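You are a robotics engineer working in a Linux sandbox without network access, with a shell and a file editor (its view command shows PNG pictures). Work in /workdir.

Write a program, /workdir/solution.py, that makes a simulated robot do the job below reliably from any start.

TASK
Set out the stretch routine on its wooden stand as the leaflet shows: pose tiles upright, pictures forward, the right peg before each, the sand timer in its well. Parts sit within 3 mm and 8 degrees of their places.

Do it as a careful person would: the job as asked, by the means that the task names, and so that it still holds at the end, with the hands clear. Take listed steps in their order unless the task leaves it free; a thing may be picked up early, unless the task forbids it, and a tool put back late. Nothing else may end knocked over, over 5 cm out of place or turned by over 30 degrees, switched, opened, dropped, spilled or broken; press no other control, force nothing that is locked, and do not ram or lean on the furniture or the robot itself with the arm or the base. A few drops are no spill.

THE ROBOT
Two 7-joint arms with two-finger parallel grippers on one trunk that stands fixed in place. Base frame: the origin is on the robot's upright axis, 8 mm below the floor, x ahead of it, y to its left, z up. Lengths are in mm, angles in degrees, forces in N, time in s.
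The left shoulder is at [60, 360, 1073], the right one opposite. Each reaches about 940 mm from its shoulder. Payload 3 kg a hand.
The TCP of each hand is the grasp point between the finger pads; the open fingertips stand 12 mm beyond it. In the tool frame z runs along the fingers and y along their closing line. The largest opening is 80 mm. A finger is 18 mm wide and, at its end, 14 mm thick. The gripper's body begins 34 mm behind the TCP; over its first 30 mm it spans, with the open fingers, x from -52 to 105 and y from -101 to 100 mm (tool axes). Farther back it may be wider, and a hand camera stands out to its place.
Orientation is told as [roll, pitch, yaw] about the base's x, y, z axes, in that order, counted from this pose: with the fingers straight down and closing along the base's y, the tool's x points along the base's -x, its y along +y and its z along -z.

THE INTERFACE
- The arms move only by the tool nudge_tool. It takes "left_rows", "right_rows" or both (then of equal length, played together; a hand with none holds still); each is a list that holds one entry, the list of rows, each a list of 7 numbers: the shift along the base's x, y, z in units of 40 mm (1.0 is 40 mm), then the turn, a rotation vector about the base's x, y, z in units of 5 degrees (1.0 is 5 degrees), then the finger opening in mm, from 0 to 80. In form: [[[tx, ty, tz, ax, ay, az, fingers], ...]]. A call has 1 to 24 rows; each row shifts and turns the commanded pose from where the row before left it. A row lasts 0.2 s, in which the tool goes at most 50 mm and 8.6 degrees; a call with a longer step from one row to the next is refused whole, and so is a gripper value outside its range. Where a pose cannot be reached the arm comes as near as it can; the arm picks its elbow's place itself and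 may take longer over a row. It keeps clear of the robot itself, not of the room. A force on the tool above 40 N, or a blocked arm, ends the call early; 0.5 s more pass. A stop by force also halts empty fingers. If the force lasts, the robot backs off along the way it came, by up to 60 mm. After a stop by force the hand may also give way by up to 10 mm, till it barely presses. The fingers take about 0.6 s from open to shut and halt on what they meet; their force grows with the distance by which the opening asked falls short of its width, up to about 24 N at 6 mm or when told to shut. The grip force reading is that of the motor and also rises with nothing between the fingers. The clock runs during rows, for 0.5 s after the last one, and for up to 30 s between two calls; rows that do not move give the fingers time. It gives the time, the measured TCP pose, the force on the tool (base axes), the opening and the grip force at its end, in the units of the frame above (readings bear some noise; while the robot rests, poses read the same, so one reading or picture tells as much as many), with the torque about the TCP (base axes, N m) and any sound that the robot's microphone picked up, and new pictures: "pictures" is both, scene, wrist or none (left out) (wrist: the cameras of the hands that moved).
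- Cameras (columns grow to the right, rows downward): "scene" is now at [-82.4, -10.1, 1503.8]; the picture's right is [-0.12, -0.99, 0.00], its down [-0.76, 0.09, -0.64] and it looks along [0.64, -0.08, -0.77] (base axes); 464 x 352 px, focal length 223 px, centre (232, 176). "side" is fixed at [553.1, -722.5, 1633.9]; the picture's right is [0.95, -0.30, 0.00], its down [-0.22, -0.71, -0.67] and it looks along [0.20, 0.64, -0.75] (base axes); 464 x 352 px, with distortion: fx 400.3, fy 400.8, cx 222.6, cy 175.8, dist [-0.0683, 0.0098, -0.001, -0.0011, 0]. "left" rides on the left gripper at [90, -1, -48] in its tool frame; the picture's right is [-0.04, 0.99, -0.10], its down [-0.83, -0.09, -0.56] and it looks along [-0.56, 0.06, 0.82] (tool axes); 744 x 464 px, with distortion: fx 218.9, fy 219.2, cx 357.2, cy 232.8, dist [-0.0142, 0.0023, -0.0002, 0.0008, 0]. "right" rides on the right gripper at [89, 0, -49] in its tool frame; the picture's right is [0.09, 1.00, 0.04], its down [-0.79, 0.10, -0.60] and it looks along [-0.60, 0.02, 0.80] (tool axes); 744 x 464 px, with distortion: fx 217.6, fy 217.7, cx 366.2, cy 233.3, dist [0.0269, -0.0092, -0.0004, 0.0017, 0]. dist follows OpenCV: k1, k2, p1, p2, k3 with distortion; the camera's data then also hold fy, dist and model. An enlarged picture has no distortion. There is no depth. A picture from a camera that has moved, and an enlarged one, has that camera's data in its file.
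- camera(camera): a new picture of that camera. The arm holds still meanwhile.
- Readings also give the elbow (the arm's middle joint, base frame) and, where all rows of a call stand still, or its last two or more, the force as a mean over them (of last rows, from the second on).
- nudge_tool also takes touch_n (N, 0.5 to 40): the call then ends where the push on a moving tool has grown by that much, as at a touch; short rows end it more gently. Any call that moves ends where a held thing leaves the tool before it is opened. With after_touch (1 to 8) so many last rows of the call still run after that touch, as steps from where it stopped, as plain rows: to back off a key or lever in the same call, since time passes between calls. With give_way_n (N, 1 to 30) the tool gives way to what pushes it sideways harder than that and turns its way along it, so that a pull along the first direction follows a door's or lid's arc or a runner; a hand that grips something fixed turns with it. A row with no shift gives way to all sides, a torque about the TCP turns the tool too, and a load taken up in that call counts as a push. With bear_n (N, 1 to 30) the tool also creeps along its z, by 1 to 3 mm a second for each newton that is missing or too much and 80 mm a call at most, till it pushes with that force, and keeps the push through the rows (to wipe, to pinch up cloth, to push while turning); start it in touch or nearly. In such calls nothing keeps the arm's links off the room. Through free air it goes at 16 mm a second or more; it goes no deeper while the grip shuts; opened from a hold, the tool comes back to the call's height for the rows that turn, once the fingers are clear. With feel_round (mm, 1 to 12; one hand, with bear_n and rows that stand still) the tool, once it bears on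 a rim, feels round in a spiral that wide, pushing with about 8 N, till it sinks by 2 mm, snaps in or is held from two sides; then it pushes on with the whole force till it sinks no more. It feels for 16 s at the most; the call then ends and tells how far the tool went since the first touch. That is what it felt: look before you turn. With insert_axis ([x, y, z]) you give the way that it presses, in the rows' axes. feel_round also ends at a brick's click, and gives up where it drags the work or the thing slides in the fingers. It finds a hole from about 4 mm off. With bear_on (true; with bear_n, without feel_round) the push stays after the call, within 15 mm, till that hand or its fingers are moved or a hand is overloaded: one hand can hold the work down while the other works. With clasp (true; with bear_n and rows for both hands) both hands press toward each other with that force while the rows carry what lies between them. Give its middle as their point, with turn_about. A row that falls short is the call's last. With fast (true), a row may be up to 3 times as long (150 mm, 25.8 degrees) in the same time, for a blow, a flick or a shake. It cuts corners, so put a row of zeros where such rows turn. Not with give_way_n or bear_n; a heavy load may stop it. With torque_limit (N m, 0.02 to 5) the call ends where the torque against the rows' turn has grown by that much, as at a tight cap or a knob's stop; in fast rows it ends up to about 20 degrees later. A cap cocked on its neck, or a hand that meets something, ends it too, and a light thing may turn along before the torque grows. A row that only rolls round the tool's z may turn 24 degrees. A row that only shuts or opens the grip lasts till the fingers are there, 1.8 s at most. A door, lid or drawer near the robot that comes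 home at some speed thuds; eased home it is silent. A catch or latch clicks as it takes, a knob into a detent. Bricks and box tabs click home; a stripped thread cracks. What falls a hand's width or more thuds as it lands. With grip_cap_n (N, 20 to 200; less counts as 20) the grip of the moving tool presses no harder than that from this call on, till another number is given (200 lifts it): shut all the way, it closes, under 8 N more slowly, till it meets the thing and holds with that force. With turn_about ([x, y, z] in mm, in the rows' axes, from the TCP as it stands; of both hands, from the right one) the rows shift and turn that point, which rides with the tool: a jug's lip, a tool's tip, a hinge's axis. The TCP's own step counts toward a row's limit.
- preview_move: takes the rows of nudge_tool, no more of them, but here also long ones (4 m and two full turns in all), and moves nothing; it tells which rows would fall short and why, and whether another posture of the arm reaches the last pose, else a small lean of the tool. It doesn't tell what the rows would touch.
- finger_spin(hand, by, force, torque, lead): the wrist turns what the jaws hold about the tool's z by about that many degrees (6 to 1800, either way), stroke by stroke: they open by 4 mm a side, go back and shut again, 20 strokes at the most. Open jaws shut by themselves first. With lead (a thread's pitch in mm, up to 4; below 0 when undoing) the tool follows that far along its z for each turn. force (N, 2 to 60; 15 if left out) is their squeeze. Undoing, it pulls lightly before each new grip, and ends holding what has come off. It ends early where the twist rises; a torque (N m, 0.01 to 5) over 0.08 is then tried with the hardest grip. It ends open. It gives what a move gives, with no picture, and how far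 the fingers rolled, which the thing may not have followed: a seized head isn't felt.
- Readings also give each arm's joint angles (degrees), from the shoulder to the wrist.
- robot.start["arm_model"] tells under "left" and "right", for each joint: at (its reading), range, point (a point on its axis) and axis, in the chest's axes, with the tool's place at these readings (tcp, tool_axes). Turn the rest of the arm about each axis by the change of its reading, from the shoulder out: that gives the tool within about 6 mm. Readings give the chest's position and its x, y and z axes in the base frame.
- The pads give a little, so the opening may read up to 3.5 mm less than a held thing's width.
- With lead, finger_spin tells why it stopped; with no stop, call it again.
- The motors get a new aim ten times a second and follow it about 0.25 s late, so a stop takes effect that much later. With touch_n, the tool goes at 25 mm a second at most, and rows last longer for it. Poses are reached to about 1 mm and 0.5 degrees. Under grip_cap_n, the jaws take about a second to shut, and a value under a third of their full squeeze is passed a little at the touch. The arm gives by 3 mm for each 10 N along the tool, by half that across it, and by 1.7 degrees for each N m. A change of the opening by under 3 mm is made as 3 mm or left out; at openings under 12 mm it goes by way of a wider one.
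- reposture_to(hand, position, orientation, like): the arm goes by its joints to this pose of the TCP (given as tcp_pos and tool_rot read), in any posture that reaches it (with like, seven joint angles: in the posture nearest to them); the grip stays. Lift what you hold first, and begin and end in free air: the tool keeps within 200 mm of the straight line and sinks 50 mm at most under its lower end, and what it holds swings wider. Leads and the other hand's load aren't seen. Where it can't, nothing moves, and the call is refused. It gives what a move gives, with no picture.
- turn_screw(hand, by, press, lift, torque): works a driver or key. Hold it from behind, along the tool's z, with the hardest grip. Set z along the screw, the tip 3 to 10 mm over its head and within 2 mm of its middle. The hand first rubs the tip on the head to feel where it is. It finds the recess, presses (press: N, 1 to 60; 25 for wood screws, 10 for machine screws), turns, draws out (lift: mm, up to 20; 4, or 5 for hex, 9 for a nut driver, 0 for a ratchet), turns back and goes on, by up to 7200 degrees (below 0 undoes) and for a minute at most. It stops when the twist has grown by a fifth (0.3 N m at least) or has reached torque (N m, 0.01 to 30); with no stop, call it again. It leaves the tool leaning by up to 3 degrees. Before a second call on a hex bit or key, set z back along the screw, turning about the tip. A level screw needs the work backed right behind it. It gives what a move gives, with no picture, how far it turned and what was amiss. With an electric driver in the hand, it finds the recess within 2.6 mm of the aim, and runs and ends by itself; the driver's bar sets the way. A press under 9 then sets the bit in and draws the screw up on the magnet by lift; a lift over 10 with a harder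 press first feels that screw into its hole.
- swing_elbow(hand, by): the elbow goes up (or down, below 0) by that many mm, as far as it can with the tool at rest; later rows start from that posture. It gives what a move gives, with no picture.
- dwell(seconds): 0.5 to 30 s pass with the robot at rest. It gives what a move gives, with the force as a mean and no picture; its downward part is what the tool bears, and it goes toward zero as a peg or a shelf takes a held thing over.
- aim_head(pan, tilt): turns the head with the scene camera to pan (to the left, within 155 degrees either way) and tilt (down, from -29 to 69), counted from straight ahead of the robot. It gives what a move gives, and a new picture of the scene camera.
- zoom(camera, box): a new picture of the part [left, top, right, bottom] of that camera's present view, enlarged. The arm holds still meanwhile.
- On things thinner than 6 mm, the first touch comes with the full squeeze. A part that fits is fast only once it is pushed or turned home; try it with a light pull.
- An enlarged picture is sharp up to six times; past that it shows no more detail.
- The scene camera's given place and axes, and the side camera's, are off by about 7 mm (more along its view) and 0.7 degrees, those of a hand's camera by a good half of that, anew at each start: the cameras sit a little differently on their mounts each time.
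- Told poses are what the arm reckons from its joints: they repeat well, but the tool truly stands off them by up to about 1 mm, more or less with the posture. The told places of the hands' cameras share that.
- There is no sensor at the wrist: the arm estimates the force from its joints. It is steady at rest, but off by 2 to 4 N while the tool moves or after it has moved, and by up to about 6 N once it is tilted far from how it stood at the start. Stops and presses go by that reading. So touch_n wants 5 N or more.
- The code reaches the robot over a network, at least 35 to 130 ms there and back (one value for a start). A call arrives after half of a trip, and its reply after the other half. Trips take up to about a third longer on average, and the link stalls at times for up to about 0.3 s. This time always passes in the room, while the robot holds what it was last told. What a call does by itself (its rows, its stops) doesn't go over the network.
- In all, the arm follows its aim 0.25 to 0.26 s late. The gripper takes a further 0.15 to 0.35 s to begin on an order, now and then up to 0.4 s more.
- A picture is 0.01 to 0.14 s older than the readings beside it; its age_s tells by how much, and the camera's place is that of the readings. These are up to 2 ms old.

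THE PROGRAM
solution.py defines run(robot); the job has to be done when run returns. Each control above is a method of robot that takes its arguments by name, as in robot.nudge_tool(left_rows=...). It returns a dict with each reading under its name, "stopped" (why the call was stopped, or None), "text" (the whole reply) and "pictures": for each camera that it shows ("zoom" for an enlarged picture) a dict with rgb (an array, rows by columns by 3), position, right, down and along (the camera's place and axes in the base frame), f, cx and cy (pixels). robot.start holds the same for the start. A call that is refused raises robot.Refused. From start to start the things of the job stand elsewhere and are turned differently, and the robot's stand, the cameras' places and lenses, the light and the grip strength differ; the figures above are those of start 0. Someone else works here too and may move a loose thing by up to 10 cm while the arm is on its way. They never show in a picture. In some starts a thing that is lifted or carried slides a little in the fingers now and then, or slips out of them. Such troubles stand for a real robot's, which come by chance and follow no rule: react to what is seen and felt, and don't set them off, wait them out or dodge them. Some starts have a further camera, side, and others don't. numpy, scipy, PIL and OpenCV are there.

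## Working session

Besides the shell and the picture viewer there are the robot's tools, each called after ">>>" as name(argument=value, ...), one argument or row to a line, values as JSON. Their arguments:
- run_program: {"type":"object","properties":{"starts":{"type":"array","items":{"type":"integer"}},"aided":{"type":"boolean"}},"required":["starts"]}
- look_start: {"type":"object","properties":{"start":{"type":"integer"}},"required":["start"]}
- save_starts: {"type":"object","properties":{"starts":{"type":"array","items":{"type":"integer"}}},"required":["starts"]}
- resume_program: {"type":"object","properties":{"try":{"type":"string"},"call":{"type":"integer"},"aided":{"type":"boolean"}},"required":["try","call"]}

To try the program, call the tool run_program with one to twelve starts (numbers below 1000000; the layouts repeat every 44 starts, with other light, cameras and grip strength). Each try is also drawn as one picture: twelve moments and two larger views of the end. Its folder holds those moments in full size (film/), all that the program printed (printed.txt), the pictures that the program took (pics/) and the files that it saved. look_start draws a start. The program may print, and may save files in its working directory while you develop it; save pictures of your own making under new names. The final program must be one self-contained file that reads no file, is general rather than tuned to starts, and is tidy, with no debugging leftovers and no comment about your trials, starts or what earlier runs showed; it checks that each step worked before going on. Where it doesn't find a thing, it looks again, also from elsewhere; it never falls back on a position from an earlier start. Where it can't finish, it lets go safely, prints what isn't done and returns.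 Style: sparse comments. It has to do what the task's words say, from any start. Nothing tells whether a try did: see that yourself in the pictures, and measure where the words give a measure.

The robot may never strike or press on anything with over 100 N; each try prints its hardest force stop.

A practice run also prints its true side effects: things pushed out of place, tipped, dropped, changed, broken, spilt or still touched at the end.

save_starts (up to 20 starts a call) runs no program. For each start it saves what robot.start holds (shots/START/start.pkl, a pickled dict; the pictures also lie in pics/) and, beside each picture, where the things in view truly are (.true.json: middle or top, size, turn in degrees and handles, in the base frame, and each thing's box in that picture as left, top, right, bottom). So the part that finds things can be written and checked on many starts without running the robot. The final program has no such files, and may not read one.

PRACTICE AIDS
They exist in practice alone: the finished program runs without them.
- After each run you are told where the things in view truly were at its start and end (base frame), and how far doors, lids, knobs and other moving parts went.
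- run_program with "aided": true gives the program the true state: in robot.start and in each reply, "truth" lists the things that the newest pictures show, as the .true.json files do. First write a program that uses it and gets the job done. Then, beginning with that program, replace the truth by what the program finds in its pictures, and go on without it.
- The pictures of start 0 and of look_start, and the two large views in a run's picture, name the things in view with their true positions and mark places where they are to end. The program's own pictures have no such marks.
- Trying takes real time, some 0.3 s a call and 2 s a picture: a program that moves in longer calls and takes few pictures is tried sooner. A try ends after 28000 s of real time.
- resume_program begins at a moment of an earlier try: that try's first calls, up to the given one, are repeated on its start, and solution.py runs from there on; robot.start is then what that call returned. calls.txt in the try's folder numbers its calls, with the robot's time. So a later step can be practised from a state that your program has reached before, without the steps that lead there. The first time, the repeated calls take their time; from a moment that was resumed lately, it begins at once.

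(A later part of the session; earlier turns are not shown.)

```bash
cd /workdir && cat src/g_plan.py
```

```text
# ---------------------------------------------------------------- choosing grips and stopovers

FINGER_PLAY, SQUEEZE, ASKEW = 6, 8, 8


@dataclass
class Grips:
    """Ways to hold a part: the tool's pose on it, the width and a cost for each."""
    poses: np.ndarray
    widths: np.ndarray
    costs: np.ndarray

    def __getitem__(self, index):
        return Grips(self.poses[index], self.widths[index], self.costs[index])


def leaning(lean):
    """From a frame midway between the pads, with y along their closing line, to the tool."""
    return pose(turn=np.multiply.outer(lean, (0, -1, 0))) @ level(0, 0, 3, 180) @ TOOL_DOWN


def usual_grips(*families):
    """Where a part is thinner than the fingers are wide, shallow grips take it off a top."""
    grips = []
    for frame, width, radius, leans, cost in families:
        for lean in sorted({*leans, *np.negative(leans)}):
            corner = 9 * (abs(np.cos(np.radians(lean))) + abs(np.sin(np.radians(lean))))
            ease = cost + min(((lean - 28) / 55) ** 2, 0.7)
            depths = [(0, ease)] if abs(lean) <= 90 else []
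            if abs(lean) >= 40 and radius < 20:
                depths.append((-np.sign(lean) * max(corner + 1.2 - radius, 0), ease + 1.2))
            grips += [(frame @ pose((back, 0, 0)) @ leaning(lean), width, price)
                      for back, price in depths]
    return Grips(*map(np.array, zip(*grips)))


def random_grips(kind, count=15000):
    """Grips all over a part, for one that lies where the usual ones do not fit."""
    grips = []
    for height, turn, width, spread in PINCHES[kind]:
        shares = RANDOM.uniform(-1, 1, (count, 3)) * (1, 0, 1)
        spins, leans = RANDOM.uniform(0, 360, (2, count))
        poses = (level(0, 0, height, spins * (kind is not TILE)) @ pose(turn=turn)
                 @ pose(shares * spread) @ leaning(leans))
        costs = 2.5 + np.sum(shares ** 4, 1)
        costs[gaps(poses, PALM_BOXES, kind.boxes, within=4)[0]] = np.inf
        grips.append((poses, np.full(count, width), costs))
    return Grips(*map(np.concatenate, zip(*grips)))


GRIPS = {
    TILE: usual_grips(*[(level(0, 0, 0, yaw) @ frame, *rest) for yaw in (0, 180) for frame, *rest in (
        (pose((0, 0, 47)), 52, 4, (0, 10, 20, 30, 40, 48, 60), 0),
        (pose((0, 0, 53)), 52, 4, (0, 10, 20, 30, 39, 48, 60), 0.15),
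        (pose((0, 0, 58)), 52, 4, (0, 10, 20, 30, 40, 48, 60, 75), 0.3),
        (pose((0, 0, 65)), 52, 4, (0, 10, 20, 30, 39, 48, 60), 0.7),
        (pose((0, 0, 38)), 52, 4, (60, 75, 90, 110, 130), 0.3),
        (pose((0, 0, 52), (0, 0, 90)), 8, 26, (0,), 1.5),
        (pose((0, 0, 60), (0, 0, 90)), 8, 26, (30, 60, 90), 2),
        (pose((0, 0, 36), (90, 0, 0)), 72, 4, (60, 90, 120), 1.5))]),
    PEG: usual_grips((pose((0, 0, 25)), 14, 7, (0, 10, 20, 30, 38), 0),
                     (pose((0, 0, 29)), 14, 7, (0, 10, 20, 30, 38, 45, 55, 65, 75, 90), 0.1),
                     (pose((0, 0, 24)), 14, 7, (90, 110, 130), 0.2),
                     (pose((0, 0, 17), (90, 0, 0)), 34, 7, (60, 90, 120), 1.5)),
    TIMER: usual_grips((pose((0, 0, 68)), 26, 13, (0, 15, 30, 45, 60, 75, 90, 120), 0))}
PINCHES = {TILE: [(36, (0, 0, 0), 52, (10, 0, 36)), (36, (90, 0, 0), 72, (10, 0, 26)),
                  (36, (0, 0, 90), 8, (28, 0, 38))],
           PEG: [(24, (0, 0, 0), 14, (7, 0, 12)), (17, (90, 0, 0), 34, (7, 0, 7))],
           TIMER: [(height, (0, 0, 0), 26, (7, 0, 12)) for height in (10, 70)]}


@dataclass
class Move:
    """The next step for a part: a grip with what is left to do from each seat, or a drag."""
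    cost: float
    part: Part
    arm: Arm
    tool: np.ndarray
    held: np.ndarray = None
    width: float = 0
    goals: list = None
    onward: dict = None
    drag: np.ndarray = None


def approach(part, tools):
    """The way back from a grip that takes the open fingers clear of the part."""
    way = across(UP, tools[..., :3, 1])
    top = (apply(part.pose, part.kind.corners) @ way.T).max(0)
    return way * (top + 27 - np.sum(tools[..., :3, 3] * way, -1))[..., None]


class Planner:
    """Finds the cheapest chain of grips and stopovers that brings a part to its goal.

    The toll is what it costs to have another part in the way.
    """

    def __init__(self, scene, arms, mishaps, toll=np.inf):
        self.scene, self.arms, self.mishaps, self.toll = scene, arms, mishaps, toll

    def obstacles(self, part):
        return (self.scene.furniture(), np.inf), (self.scene.others(part), self.toll)

    def hand_costs(self, part, tools, widths):
        """What it costs each arm to have its hand at each of the poses, fingers open."""
        costs = np.full((len(self.arms), len(tools)), np.inf)
        down = tools[:, 2, 2] < 0
        if down.any():
            costs[:, down] = [arm.strain(tools[down]) for arm in self.arms]
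        for width in np.unique(widths):
            fingers = finger_boxes(min(width + FINGER_PLAY, 80))
            for boxes, least, room in ((fingers, 0.2, 2.5), (PALM_BOXES + CAMERA_BOXES, 2, 9)):
                crowding = np.zeros(len(tools))
                for obstacles, toll in self.obstacles(part):
                    chosen = np.nonzero((widths == width) & np.isfinite(costs).any(0))[0]
                    index, gap = gaps(tools[chosen], boxes, obstacles, room)
                    np.maximum.at(crowding, chosen[index], (1 - gap.clip(0) / room) ** 2)
                    np.add.at(costs.T, chosen[index[gap < least]], toll)
                costs += crowding
        for arm, tool, price in self.mishaps:
            alike = ((norm(tools[:, :3, 3] - tool[:3, 3]) < 15)
                     & (abs(tools - tool)[:, :3, :3].max((1, 2)) < 0.22))
            costs[self.arms.index(arm), alike] += price
        return costs

    def opening(self, move):
        """As wide an opening as there is room for round a part that is to be taken."""
        for play in range(16, FINGER_PLAY - 1, -2):
            fingers = placed(finger_boxes(move.width + play), move.tool)
            if not touching(fingers, self.scene.solids(move.part), within=1.5):
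                break
        return min(move.width + play, 80)

    def grip_costs(self, part, places, grips):
        """The costs of holding the part, by arm, place, spin and grip, and the tool's poses."""
        tools = np.array(places)[:, None, None] @ part.kind.spins[:, None] @ grips.poses
        costs = self.hand_costs(part, tools.reshape(-1, 4, 4), np.resize(grips.widths, tools.size // 16))
        return costs.reshape((-1,) + tools.shape[:3]), tools

    def best_grip(self, part, later):
        """The cheapest move with a usual grip, given what each arm's grips will cost later."""
        grips = GRIPS[part.kind]
        costs, tools = self.grip_costs(part, [part.pose], grips)
        costs = costs[:, 0] + later[:, None] + grips.costs + 1
        arm, spin, grip = np.unravel_index(costs.argmin(), costs.shape)
        return Move(costs.min(), part, self.arms[arm], tools[0, spin, grip], inverse(grips.poses[grip]),
                    grips.widths[grip])

    def rescue_grip(self, part, onward):
        """The cheapest move with any grip; it may be a little askew, as the pads align the part."""
        grips = random_grips(part.kind)
        askew = RANDOM.uniform(-ASKEW, ASKEW, (len(grips.costs), 3)) * (1, 0, 1)
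        tools = part.pose @ grips.poses @ pose(turn=askew)
        costs = self.hand_costs(part, tools, grips.widths) + grips.costs + norm(askew) / 10 + 1
        fit = np.nonzero(np.isfinite(costs).any(0) & (abs(tools[:, 2, 1]) < 0.8))[0]
        for share in (0.3, 0.6, 1):
            before = shifted(tools[fit], share * approach(part, tools[fit]))
            fit = fit[np.isfinite(self.hand_costs(part, before, grips.widths[fit])).any(0)]
        fit = fit[np.argsort(costs.min(0)[fit])[:60]]
        if not len(fit):
            return None
        later = self.grip_costs(part, [seat.pose for seat in onward], grips[fit])[0].min(2)
        costs = costs[:, fit] + (later + np.array([*onward.values()])[:, None]).min(1)
        arm, best = np.unravel_index(costs.argmin(), costs.shape)
        grip = grips[fit[best]]
        return Move(costs.min(), part, self.arms[arm], tools[fit[best]], inverse(grip.poses), grip.widths)

    def onward(self, part, goals, stopovers):
        """What the rest of the way costs with each arm's grips, and from each useful seat."""
        seats, grips = goals + [seat for seat in stopovers if seat not in goals], GRIPS[part.kind]
        there = self.grip_costs(part, [seat.pose for seat in seats], grips)[0].min(2)
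        tolls = np.array([0.1 if seat.depth else 1.2 if seat.rest in (1, 2) else 3 for seat in seats])
        rest = np.where(np.arange(len(seats)) < len(goals), tolls - 0.1, np.inf)
        for _ in range(6):
            later = (there + rest[:, None]).min(1)
            rest = np.minimum(rest, (there + later[:, None] + grips.costs + 1).min((0, 2)) + tolls)
        return later, {seat: cost for seat, cost in zip(seats, rest) if np.isfinite(cost)}

    def plan(self, part, goals):
        """Tries a direct move, then stopovers, then any grip, till a move is good enough."""
        goals = [goal for goal in goals if np.isfinite(self.toll) or self.scene.is_free(goal, part)]
        if not goals:
            return None
        for choice, enough in enumerate((2.3, 5.5, 12)):
            later, onward = self.onward(part, goals, self.scene.stopovers(part, choice))
            move = self.best_grip(part, later)
            if move.cost < enough:
                break
        else:
            if not self.scene.socket_of(part) and (rescue := self.rescue_grip(part, onward)):
                move = min(move, rescue, key=lambda move: move.cost)
        return replace(move, goals=goals, onward=onward) if np.isfinite(move.cost) else None

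    def choose(self, pairs):
        """Of the pairs of goal and parts, a move for the first that is easy, else for the easiest."""
        moves = []
        for goal, parts in pairs:
            moves += filter(None, (self.plan(part, [goal]) for part in parts))
            if any(move.cost < (7.5 if move.part.pose[2, 2] > 0.9 else 16) for move in moves):
                break
        return min(moves, key=lambda move: move.cost, default=None)

    def aside(self, part, space):
        """A move that takes a part out of the space."""
        return self.plan(part, [seat for seat in self.scene.stopovers(part)
                                if not touching(placed(part.kind.boxes, seat.pose), space, within=10)
                                and (not seat.rest or part.pose[2, 2] < 0.9)])

    def put(self, move, held, onward):
        """The best seat for a part as it is held: the cost, the seat and the part's spin on it."""
        seats, spins = list(onward), move.part.kind.spins
        tools = np.array([seat.pose @ spins @ inverse(held) for seat in seats]).reshape(-1, 4, 4)
        costs = self.hand_costs(move.part, tools, np.full(len(tools), move.width))
        costs = costs[self.arms.index(move.arm)].reshape(len(seats), -1)
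        costs += np.array(list(onward.values()))[:, None]
        seat, spin = np.unravel_index(costs.argmin(), costs.shape)
        return costs.min(), seats[seat], spins[spin]

    def space(self, move):
        """The boxes that a move needs to have free."""
        _, seat, spin = self.put(move, move.held, move.onward)
        boxes = hand_boxes(move.width + FINGER_PLAY)
        return (placed(boxes, move.tool) + placed(boxes, seat.pose @ spin @ inverse(move.held))
                + placed(move.part.kind.boxes, seat.pose))


class DragPlanner(Planner):
    """Finds where the shut fingers can press on a fallen part to draw it out of a tight place."""

    def drags(self, part):
        """The shifts that there is room for, and how bad a place each leaves the part in."""
        shifts = np.array([level(0, 0, 0, yaw)[:3, 0] * length
                           for yaw in range(0, 360, 20) for length in (25, 50, 90)])
        ends = pose(shifts) @ part.pose
        hearts = apply(inverse(self.scene.mat.pose) @ ends, [part.kind.heart])[:, 0]
        costs = norm(hearts - hearts.clip(*OPEN_GROUND)) / 50
        grips = GRIPS[part.kind]
        costs += (self.grip_costs(part, ends, grips)[0] + grips.costs).min((0, 2, 3)).clip(0, 6)
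        costs[(hearts[:, 0] < -130) & (shifts[:, 0] < 0)] = np.inf
        # A part that leans on something rides up over it.
        rise = 3 + np.ptp(apply(part.pose, part.kind.corners)[:, 2]) - 2 * part.kind.half[0]
        for obstacles, toll in self.obstacles(part):
            for share in (0.33, 0.66, 1):
                poses = pose(share * shifts + min(rise, 25) * UP) @ part.pose
                costs[gaps(poses, part.kind.boxes, obstacles, within=-1)[0]] += toll
        return shifts, costs

    def plan(self, part, goals, count=6000):
        if self.scene.socket_of(part):
            return None
        shifts, costs = self.drags(part)
        chosen = RANDOM.choice(np.argsort(costs)[:10], count)
        middle, half = part.boxes[-1]
        top = np.sign(middle[2, :3]) * (abs(middle[2, :3]) == abs(middle[2, :3]).max())
        spots = apply(middle, half * np.where(top, top, RANDOM.uniform(-0.7, 0.7, (count, 3)) * (half > 13)))
        swings = RANDOM.uniform(-40, 40, (count, 3)) * (1, 1, 0)
        tools = pose(turn=swings) @ level(0, 0, 0, RANDOM.uniform(0, 360, count)) @ TOOL_DOWN
        tips = apply(tools, grid((-8, 8), (-12, 12), [12]))
        tools = shifted(tools, spots - tips[np.arange(count), (tips @ middle[:3, :3] @ top).argmin(1)])
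        # The part follows best where the fingers lead it, near the line through its middle.
        lever = np.cross(spots - middle[:3, 3], unit(shifts[chosen]))[:, 2]
        costs = costs[chosen] + abs(lever) / 15 + norm(swings) / 60
        costs = costs + np.max([self.hand_costs(part, shifted(tools, by), np.zeros(count)) for by in
                                (25 * UP, 0, shifts[chosen] / 2, shifts[chosen])], axis=0)
        arm, best = np.unravel_index(costs.argmin(), costs.shape)
        move = Move(costs.min(), part, self.arms[arm], tools[best], drag=shifts[chosen[best]])
        return move if np.isfinite(move.cost) else None

    def space(self, move):
        boxes = placed(hand_boxes(FINGER_PLAY), move.tool) + move.part.boxes
        return [solid for share in (0, 0.5, 1) for solid in placed(boxes, pose(share * move.drag))]
```

```bash
cd /workdir && cat src/h_job.py
```

```text
# ---------------------------------------------------------------- the job

# Where the left hand takes pictures from (the right one mirrored): x, y, z, lean and twist.
CALIBRATION_POSTS = [(50, 0, 140, 15, 0), (0, 70, 140, 25, -90), (-20, 0, 140, 10, -180),
                     (30, 0, 135, 50, -180)]
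SURVEY_POSTS = [(110, 140, 150, 30, -180), (-40, 60, 150, 30, -180), (-140, 190, 150, 30, -180)]
SEATED = (2.5, 6)
PECKS = [(0, 0), (1.6, 0), (-1.6, 0), (0, 1.6), (0, -1.6), (3.2, 0), (-3.2, 0)]


class Job:
    def __init__(self, robot):
        self.robot = robot
        self.arms = [Arm(robot, name) for name in ('left', 'right')]
        self.head = Camera(robot, 'scene')
        self.scene = self.planner = None
        self.goals, self.mishaps, self.doubted, self.put_aside = {}, [], [], []
        self.setbacks = Counter()

    # Moving about

    def way(self, arm, *ends):
        """Stops that lead to above each of the ends, every leg just over what lies under it."""
        obstacles = self.scene.furniture() + self.scene.others() if self.scene else []
        bodies = [(hand_boxes(max(arm.opening, arm.width)), 10)]
        if arm.part:
            bodies.append((placed(arm.part.kind.boxes, arm.held), 10 if arm.part.kind is PEG else 16))
        stops = []
        for leg in zip((arm.aim, *ends), ends):
            for height in min(tool[2, 3] for tool in leg) + np.arange(0, 240, 8):
                first, last = (arm.within_reach(shifted(tool, max(height - tool[2, 3], 0) * UP), 3)
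                               for tool in leg)
                tools = np.array([first] + arm.between(first, last, 15))
                if not any(len(gaps(shifted(tools, -sag * UP), boxes, obstacles, 8)[0])
                           for boxes, sag in bodies[::-1]):
                    break
            stops += [first, last]
        return stops

    def travel(self, arm, end):
        arm.go(*self.way(arm, end), end)

    def low_way(self, arm, end):
        """A way for a load: low over the open ground before the stand, and turning it there."""
        mat, tools = self.scene.mat.pose, np.array([arm.aim, end])
        if norm((end - arm.aim)[:2, 3]) < 80 and norm(turn_of(inverse(end) @ arm.aim)) < 20:
            return self.way(arm, end)
        hearts = apply(inverse(mat) @ tools @ arm.held, [arm.part.kind.heart])[:, 0]
        return self.way(arm, *shifted(tools, (hearts.clip(*OPEN_GROUND) - hearts) @ mat[:3, :3].T), end)

    def park(self, but=None):
        for arm in self.arms:
            if arm is not but and not arm.rests():
                try:
                    self.travel(arm, arm.rest)
                except Trouble:
                    arm.go(arm.within_reach(shifted(arm.pose, (arm.rest - arm.pose)[2, 3] * UP), 40))
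                arm.unwind()

    def look_from(self, arm, frame, post):
        x, y, z, lean, twist = post
        tool = frame @ pose((x, y * arm.side, z), (0, -lean, 0)) @ level(0, 0, 0, twist * arm.side)
        self.park(but=arm)
        with suppress(Trouble):
            self.travel(arm, arm.within_reach(tool @ TOOL_DOWN, 25))
        return arm.look()

    # Looking things over

    def find_stand_by_head(self):
        for pan, tilt in ((0, 40), (0, 50), (18, 40), (-18, 40)):
            wide = View(self.robot.aim_head(pan=pan, tilt=tilt)['pictures']['scene'], self.head)
            middle = np.array([750, 10 * pan, 810])
            view = self.head.zoom(wide, middle + grid((-150, 300), (-400, 400), [20]))
            stand = find_stand(view, (*middle, 0), (180, 220, 25, 12))
            if stand is not None:
                return stand
        raise Trouble('the stand is not to be seen')

    def head_views(self, frame):
        self.park()
        wide = self.head.look()
        return [self.head.zoom(wide, apply(frame, grid((-160, 150), (-10 * side, 340 * side), (0, 70))))
                for side in (1, -1)]

    def calibrate_cameras(self):
        self.park()
        stand = self.find_stand_by_head()
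        views = self.head_views(stand)
        sightings = [(view, find_digits(view, stand, [])) for view in views]
        for arm, post in itertools.product(self.arms, CALIBRATION_POSTS):
            views.append(self.look_from(arm, stand, post))
            seen = find_stand(views[-1], (*stand[:3, 3], yaw_of(stand)), (45, 36, 25, 3))
            if seen is not None:
                sightings.append((views[-1], find_digits(views[-1], seen, [])))
        cameras = [self.head] + [arm.camera for arm in self.arms]
        stand = calibrate(sightings, [camera.mount for camera in cameras], stand)
        bare = apply(stand, grid((-60, -50, -40), np.arange(-130, 150, 10), [0]))
        for camera in cameras:
            camera.grey = np.median(np.concatenate(
                [sample(view.rgb, view.project(bare[view.sees(bare, placed(STAND.boxes, stand))]))
                 for view in views if view.camera is camera]), axis=0)
        note('calibrated', stand, {c.name: (c.mount, c.grey) for c in cameras}, [len(d) for _, d in sightings])
        self.scene = Scene(stand)
        self.planner = Planner(self.scene, self.arms, self.mishaps)

    def leaflet_views(self):
        mat = self.scene.mat.pose
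        self.park()
        for spread in (270, 420):
            yield self.head.zoom(self.head.look(), apply(mat, grid((250, 450), (-spread, spread), (0, 280))))
        for arm in self.arms:
            yield self.look_from(arm, mat, (0, 0, 170, 25, 0))

    def read_routine(self):
        for view in self.leaflet_views():
            routine = read_leaflet(view, apply(self.scene.mat.pose, (350, 0, 130)))
            if routine:
                tiles = [Part(TILE, colour, figure=figure) for colour, figure, _ in routine]
                pegs, timer = [Part(PEG, colour) for _, _, colour in routine], [Part(TIMER, 'white')]
                self.scene.parts = tiles + timer + pegs
                self.goals = {seat: part.colour for parts in (tiles, pegs, timer)
                              for seat, part in zip(self.scene.sockets[parts[0].kind], parts)}
                return
        raise Trouble('the leaflet cannot be read')

    def survey(self, retry):
        """Takes pictures from all round, from other places in a retry, and finds everything anew."""
        scene = self.scene
        posts = SURVEY_POSTS + retry * RANDOM.uniform(-15, 15, (3, 5)) * (1, 1, 0, 0, 0)
        views = [self.look_from(arm, scene.mat.pose, post)
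                 for arm in sorted(self.arms, key=Arm.rests) for post in posts]
        views += self.head_views(scene.mat.pose)
        guesses = scene.mat.pose @ pose(grid((0, -35, 35, -70, 70), (0, -35, 35), [0]))
        scene.move(scene.stand, follow_stand(views, [scene.stand.pose, *guesses], scene.others()))
        scene.find(views, least=0.48 - 0.02 * retry)
        for fixture in scene.racks + [scene.strip]:
            fixture.pose = refine(fixture, fixture.pose, views, scene.solids(fixture), ON_A_TOP)
        note('survey', [(str(p), p.pose) for p in scene.parts + scene.fixtures])

    def check_place(self, part, view):
        """Makes sure that a part is still where it was, as far as the view shows that place."""
        shifts, blockers = grid(*[np.arange(-12, 13, 1.5)] * 2, [0]), self.scene.solids(part)
        poses, near = pose(shifts) @ part.pose, norm(shifts) < 3.1
        hits, counts = np.add(evidence(part, poses, [view], blockers),
                              edge_evidence(part, poses, view, blockers))
        scores = hits / (counts + 10)
        note('there', str(part), counts[near].min(), scores[near].max(), scores.max(), view.mm_per_pixel(part.pose[:3, 3]))
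        if counts[near].min() > 40 and scores[near].max() < max(0.3, scores.max() - 0.12):
            # A doubt is raised once for each place; if the survey finds the part there, that holds.
            if not any(norm(part.pose[:3, 3] - place) < 3 for place in self.doubted):
                self.doubted.append(part.pose[:3, 3])
                raise Trouble(f'the {part} does not seem to be where it was')

    # Taking and putting

    def reach_for(self, move, opening):
        """Brings the hand to just above the part and looks at it; gives the corrected tool pose."""
        arm, part, scene, rise = move.arm, move.part, self.scene, approach(move.part, move.tool)
        grip = inverse(part.pose) @ move.tool
        self.park(but=arm)
        arm.opening = opening
        self.travel(arm, shifted(move.tool, rise))
        view = arm.look()
        for other in scene.parts:
            if other is part or (other.boxes and not scene.socket_of(other)
                                 and norm(other.pose[:3, 3] - arm.pose[:3, 3]) < 200):
                self.check_place(other, view)
        turnable = part.kind is TILE or abs(part.pose[2, 2]) < 0.9
        part.pose = refine(part, part.pose, [view], scene.solids(part),
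                           (2, 2, 0.2, 0.2, 0.2, 3 if turnable else 0.01))
        note('seen', str(part), part.pose)
        arm.go(shifted(part.pose @ grip, rise - 8 * unit(rise)))
        return part.pose @ grip

    def drag(self, move):
        arm = move.arm
        note('drag', str(move.part), move.cost, arm.name, move.tool, move.drag)
        self.setbacks[move.part] += 1
        self.mishaps.append((arm, move.tool, 1))
        short = arm.feel(shifted(self.reach_for(move, 0), -6 * UP), 6)
        note('pressed', short, arm.force)
        if 1 < short < 10:
            arm.play([shifted(arm.pose, -2 * UP)] * 2)
            short = arm.feel(shifted(arm.aim, move.drag), 14)
            note('dragged', short, arm.force)
        arm.go(shifted(arm.aim, 25 * UP), step=10)

    def grasp(self, move):
        arm, part, rise = move.arm, move.part, approach(move.part, move.tool)
        opening = self.planner.opening(move)
        tool = self.reach_for(move, opening)
        short = arm.feel(tool, 8)
        if short > 3:
            arm.go(shifted(arm.aim, rise))
            raise Trouble(f'the hand met something on its way to the {part}')
        arm.set_fingers(move.width - SQUEEZE)
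        note('gripped', str(part), short, arm.width, arm.force)
        if not -4 < arm.width - move.width < 2:
            arm.set_fingers(opening)
            arm.go(shifted(arm.aim, rise), step=8)
            raise Trouble(f'the fingers did not get hold of the {part}')
        off = inverse(arm.pose) @ tool
        arm.held = pose(off[:3, 3] * (1, 0, 1), turn_of(off) * (0, 1, 0)) @ move.held
        arm.part, arm.taken, part.pose = part, arm.pose, None

    def take(self, move):
        """Lifts the part, unless the arm cannot reach both ends of the move or the hold is poor."""
        arm, (_, seat, spin) = move.arm, self.planner.put(move, move.held, move.onward)
        stops = [shifted(move.tool, approach(move.part, move.tool)), move.tool,
                 seat.pose @ spin @ inverse(move.held)]
        note('move', str(move.part), move.cost, arm.name, move.width, move.tool, str(seat.fixture), seat.pose)
        self.park(but=arm)
        if not arm.reaches(*stops):
            self.mishaps.append((arm, stops[2 if arm.reaches(*stops[:2]) else 1], np.inf))
            note('unreachable')
            return False
        self.grasp(move)
        origin = arm.pose @ arm.held
        shifts = grid(*[np.arange(-1.5, 1.6, 0.5)] * 3)
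        guesses = pose(shifts) @ arm.held
        scores = closeness(arm.part, arm.pose @ guesses, self.close_up(arm, arm.look()),
                           self.scene.solids())
        arm.apparent = guesses[np.argmax(scores - 0.01 * norm(shifts) ** 2)]
        note('reference', str(arm.part), arm.pose @ arm.held, arm.pose @ arm.apparent)
        # What sticks in a fixture is drawn out along itself.
        buried = touching(placed(move.part.kind.boxes, origin), self.scene.furniture(), within=-5)
        way = origin[:3, 2] * np.sign(origin[2, 2] + 0.3) if buried else UP
        stuck = arm.feel(shifted(arm.aim, 22 * way), 9) > 3
        if not stuck and self.holds_well(arm, move):
            return True
        note('regrip', stuck)
        self.mishaps.append((arm, move.tool, 0.3))
        arm.feel(shifted(arm.taken, -2 * UP), 7)
        self.let_go(arm, origin)
        if stuck or not self.scene.socket_of(move.part):
            raise Trouble(f'the {move.part} could not be lifted safely')
        return False

    def holds_well(self, arm, move):
        self.check_hold(arm, arm.look())
        pads, before = (apply(inverse(held), 3 * UP) for held in (arm.held, move.held))
        return norm(pads - before) < 5 or (abs(pads - arm.part.kind.heart) < arm.part.kind.half).all()

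    @staticmethod
    def close_up(arm, view):
        if arm.part.kind is not PEG:
            return view
        return arm.camera.zoom(view, apply(arm.pose @ arm.held, grid((-20, 20), (-20, 20), (-14, 40))))

    def check_hold(self, arm, view):
        """Notes how the part has slid between the fingers; downward is the likeliest way."""
        view, blockers = self.close_up(arm, view), self.scene.solids()
        slides = grid(np.arange(-22, 23), [0], np.arange(-22, 23))
        slides = slides[norm(slides) < (12 if arm.part.kind is PEG else 30)]
        downs = unit(np.linspace(-arm.taken[2, :3], -arm.pose[2, :3], 9) * (1, 0, 1))
        along = slides @ downs.T
        askew = np.sqrt((norm(slides) ** 2 - abs(along).max(1) ** 2).clip(0))
        doubt = 0.035 + 0.08 * (along.max(1) < 0) + 0.06 * (askew - 0.8).clip(0, 2)
        scores = closeness(arm.part, arm.pose @ pose(slides) @ arm.apparent, view, blockers)
        least = 4.5 if arm.part.kind is TILE else 2.1
        slide = slides[np.argmax(scores - doubt * (norm(slides) > least))]
        if norm(slide) > least:
            arm.held, arm.apparent = shifted(arm.held, slide), shifted(arm.apparent, slide)
        note('hold', str(arm.part), arm.pose @ arm.held, slide, scores[norm(slides) < 2.1].max(), scores.max())

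    def check_seat(self, seat, view, load):
        """Measures where the seat's fixture stands, by the same picture as the part in the hand."""
        scene, fixture = self.scene, seat.fixture
        blockers = scene.solids(fixture) + load
        if fixture is scene.stand:
            digits = find_digits(view, fixture.pose, blockers)
            note('digits', list(digits))
            if len(digits) >= 2:
                scene.move(fixture, fit_stand(view, digits, fixture.pose, (2, 2, 0.7, 0.5)))
            elif not digits and len(find_digits(view, fixture.pose, blockers, 36)) >= 2:
                raise Trouble('the stand does not seem to be where it was')
        elif seat.depth:
            scene.move(fixture, refine(fixture, fixture.pose, [view], blockers, ON_A_TOP))
        note('seat', str(fixture), fixture.pose)

    def line_up(self, arm, seat, spin):
        """Brings the part to just above its seat; gives the tool's pose that seats it."""
        tool = seat.pose @ spin @ inverse(arm.held)
        arm.go(*self.low_way(arm, shifted(tool, (seat.depth + 20) * UP)))
        for _ in range(4):
            view = arm.look()
            self.check_hold(arm, view)
            self.check_seat(seat, view, placed(arm.part.kind.boxes, arm.pose @ arm.held))
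            tool = seat.pose @ spin @ inverse(arm.held)
            above = shifted(tool, (seat.depth + 6) * UP)
            off = arm.pose[:3, 3] - above[:3, 3]
            arm.go(shifted(above, np.clip(off[2], 0, 18) * UP), step=15)
            if norm(off) < 3:
                break
            if off[2] > 3 and arm.feel(above, 8) > 3:
                raise Trouble(f'the {arm.part} met something above its seat')
        return tool

    def lower(self, arm, seat, tool):
        """Lowers the part into its seat; where it meets the rim, it tries again a little aside."""
        sideways = across(tool[:3, 1], UP)
        for onward, aside in PECKS if seat.depth else PECKS[:1]:
            target = shifted(tool, onward * np.cross(sideways, UP) + aside * sideways - 2 * UP)
            if onward or aside:
                lifted = shifted(arm.pose, 3 * UP)
                arm.go(lifted, shifted(target, (lifted[2, 3] - target[2, 3]) * UP))
            short = arm.feel(target, 12 if seat.depth else 7) - 2
            note('lower', onward, aside, short, arm.force)
            if 2.5 < short < seat.depth - 0.5:
                arm.wiggle()
                short = arm.feel(target, 15) - 2
                note('lower', onward, aside, short, arm.force)
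            if short < -1.2:
                short += arm.feel(shifted(target, -18 * UP), 7) - 18
                note('lower', onward, aside, short, arm.force)
            if short < max(seat.depth - 6, 3):
                return
        raise Trouble(f'the {arm.part} does not go into its seat')

    def put(self, move):
        """Seats the part; where that fails it goes elsewhere, and all is looked over anew."""
        arm, onward, trouble, failed = move.arm, move.onward, None, []
        for _ in range(3):
            cost, seat, spin = self.planner.put(move, arm.held, onward)
            try:
                if np.isfinite(cost):
                    self.lower(arm, seat, self.line_up(arm, seat, spin))
                    note('put', str(move.part), True, arm.force)
                    self.let_go(arm, seat.pose @ spin)
            except Trouble as failure:
                note('put', str(move.part), False, arm.force)
                trouble = failure
                if arm.part:
                    failed.append(seat.fixture)
                    self.mishaps.append((arm, seat.pose @ spin @ inverse(arm.held), 2))
                    arm.go(shifted(arm.aim, 22 * UP), step=7)
            if not arm.part:
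                break
            seats = self.scene.stopovers(move.part)
            costs = self.planner.onward(move.part, move.goals, seats)[1]
            onward = {seat: costs.get(seat, 20) + 10 * (seat.fixture in failed) for seat in seats}
        if trouble or arm.part:
            raise trouble or Trouble(f'there is no seat for the {move.part}')

    def set_down(self, arm):
        """Puts what the hand holds down as it is, on a free spot near the middle of the mat."""
        scene, part = self.scene, arm.part
        corners, spots = apply(arm.pose @ arm.held, part.kind.corners), scene.spots()[::23]
        tools = pose(spots - (*corners.mean(0)[:2], corners[:, 2].min())) @ arm.pose
        for height in range(0, 60, 10):
            tools = shifted(tools, min(height, 10) * UP)
            costs = self.planner.hand_costs(part, tools, np.full(len(tools), arm.width))
            costs = costs[self.arms.index(arm)] + norm(spots - apply(scene.mat.pose, (-50, 0, 0))) / 100
            costs[gaps(shifted(tools, 12 * UP) @ arm.held, part.kind.boxes, scene.solids(), 8)[0]] += 10
            if np.isfinite(costs.min()):
                self.travel(arm, shifted(tools[costs.argmin()], 20 * UP))
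                arm.feel(shifted(tools[costs.argmin()], -(height + 10) * UP), 7)
                return self.let_go(arm, arm.pose @ arm.held)
        raise Trouble(f'there is no room for the {part}')

    @staticmethod
    def let_go(arm, at):
        arm.part.pose, arm.part = at, None
        arm.set_fingers(arm.opening + SQUEEZE + FINGER_PLAY)
        arm.go(shifted(arm.aim, 30 * UP), step=10)

    def slide_stand(self, handle, by):
        """Slides the stand along its x; the tile in the given slot serves as a handle."""
        stand, tile = self.scene.stand, self.holder(handle)
        shift, slack = by * stand.pose[:3, 0], 5 * np.sign(by) * stand.pose[:3, 0]
        ends = shifted(tile.pose @ GRIPS[TILE].poses, shift + slack)
        move = self.planner.best_grip(tile, np.array([arm.strain(ends) for arm in self.arms]))
        if np.isinf(move.cost):
            raise Trouble('the stand cannot be taken hold of')
        self.mishaps.append((move.arm, move.tool, 0.2))
        self.grasp(move)
        arm, start = move.arm, move.arm.aim
        short = arm.feel(shifted(start, shift + slack), 25)
        shift *= np.clip(1 - (short - 2) / abs(by), 0, 1)
        note('slid', by, short, arm.force)
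        arm.go(shifted(start, shift), step=4)
        self.scene.move(stand, shifted(stand.pose, shift))
        self.let_go(arm, handle.pose)

    # The whole

    def holder(self, goal):
        """The part that sits rightly in a goal, if any."""
        for part in self.scene.parts:
            if (part.kind is goal.kind and part.colour == self.goals[goal] and part.pose is not None
                    and (goal.misfit(part.pose) < SEATED).all()):
                return part
        return None

    def open_goals(self, but=()):
        """The goals that are still to be filled, each with the parts that could fill it."""
        holders = {goal: self.holder(goal) for goal in self.goals}
        loose = [part for part in self.scene.parts
                 if part.pose is not None and part not in (*holders.values(), *but)]
        return [(goal, [part for part in loose if part.kind is goal.kind and part.colour == colour])
                for goal, colour in self.goals.items() if not holders[goal]]

    def make_room(self, space, but=None):
        """A move that takes one of the parts in the space out of it, if there is one."""
        for part in self.scene.parts:
            if part is not but and self.put_aside.count(part) < 3 and touching(part.boxes, space, 2):
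                if move := self.planner.aside(part, space):
                    self.put_aside.append(part)
                    return move
        return None

    def next_move(self, first=None):
        """A grip, else a move that makes room for one, else the same for a drag."""
        given_up = [part for part, count in self.setbacks.items() if count >= 10]
        pairs = sorted(self.open_goals(self.put_aside + given_up), key=lambda pair: pair[0] is not first)
        stubborn = [(goal, [part for part in parts if self.setbacks[part] in (4, 7)])
                    for goal, parts in pairs]
        for kind, chosen in (DragPlanner, stubborn), (Planner, pairs), (DragPlanner, pairs):
            if move := kind(self.scene, self.arms, self.mishaps).choose(chosen):
                return move
            lenient = kind(self.scene, self.arms, self.mishaps, toll=3)
            if blocked := lenient.choose(chosen):
                space = lenient.space(blocked)
                if not touching(self.scene.others(blocked.part), space, within=-0.5):
                    return blocked
                if move := self.make_room(space, but=blocked.part):
                    return move
        return self.planner.choose(self.open_goals(given_up))

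    def shortfall(self):
        """How much nearer the stand has to be for the arms to reach its back row well."""
        bare = Planner(Scene(self.scene.mat.pose), self.arms, [])
        for pull in (0, 20, 28, 36):
            bare.scene.stand.pose = self.scene.mat.pose @ pose((-pull, 0, 0))
            slots = [seat.pose for seat in bare.scene.sockets[TILE][:4]]
            costs = bare.grip_costs(self.scene.parts[0], slots, GRIPS[TILE])[0] + GRIPS[TILE].costs
            if costs.min((0, 2, 3)).max() < 0.7:
                break
        return pull

    def step(self):
        """Does the next thing that there is to do; tells whether there was any."""
        scene, handle = self.scene, self.scene.sockets[TILE][6]
        pull = self.shortfall()
        busy = any(parts for _, parts in self.open_goals())
        off = (inverse(scene.stand.pose) @ scene.mat.pose)[0, 3] - pull * busy
        if not pull or abs(off) < 6:
            move = self.next_move()
        elif not self.holder(handle):
            move = self.next_move(first=handle)
        elif not (move := self.make_room([box((-12 + min(off, 0), -12), (-185, 185), (0, 24),
                                              scene.stand.pose)])):
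            self.slide_stand(handle, off)
            self.survey(0)
            return True
        try:
            if move and move.drag is not None:
                self.drag(move)
                self.survey(0)
            elif move and self.take(move):
                self.put(move)
        except Trouble:
            self.setbacks[move.part] += 1
            self.mishaps.append((move.arm, move.tool, 0.5))
            raise
        return bool(move)

    def clear_hands(self):
        for arm in self.arms:
            if arm.part:
                self.set_down(arm)

    def set_out(self):
        self.calibrate_cameras()
        self.read_routine()
        steps = idle = 0
        for _ in range(40):
            try:
                self.clear_hands()
                self.survey(retry=idle)
                idle += 1
                if self.scene.missing() and idle < 2:
                    continue
                while steps < 90 and self.step():
                    steps, idle = steps + 1, 0
            except (Trouble, self.robot.Refused) as trouble:
                print(trouble)
                note('trouble', str(trouble))
                idle = 0
            if idle >= (4 if self.open_goals() else 1):
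                return


def run(robot):
    job = Job(robot)
    for stage in (job.set_out, job.clear_hands, job.park):
        try:
            stage()
        except (Trouble, robot.Refused) as trouble:
            print(trouble)
    if not job.goals:
        print('not done: nothing has been set out')
    for goal, colour in job.goals.items():
        if not job.holder(goal):
            print(f'not done: the {colour} {goal.kind.name} is not in its place')
```

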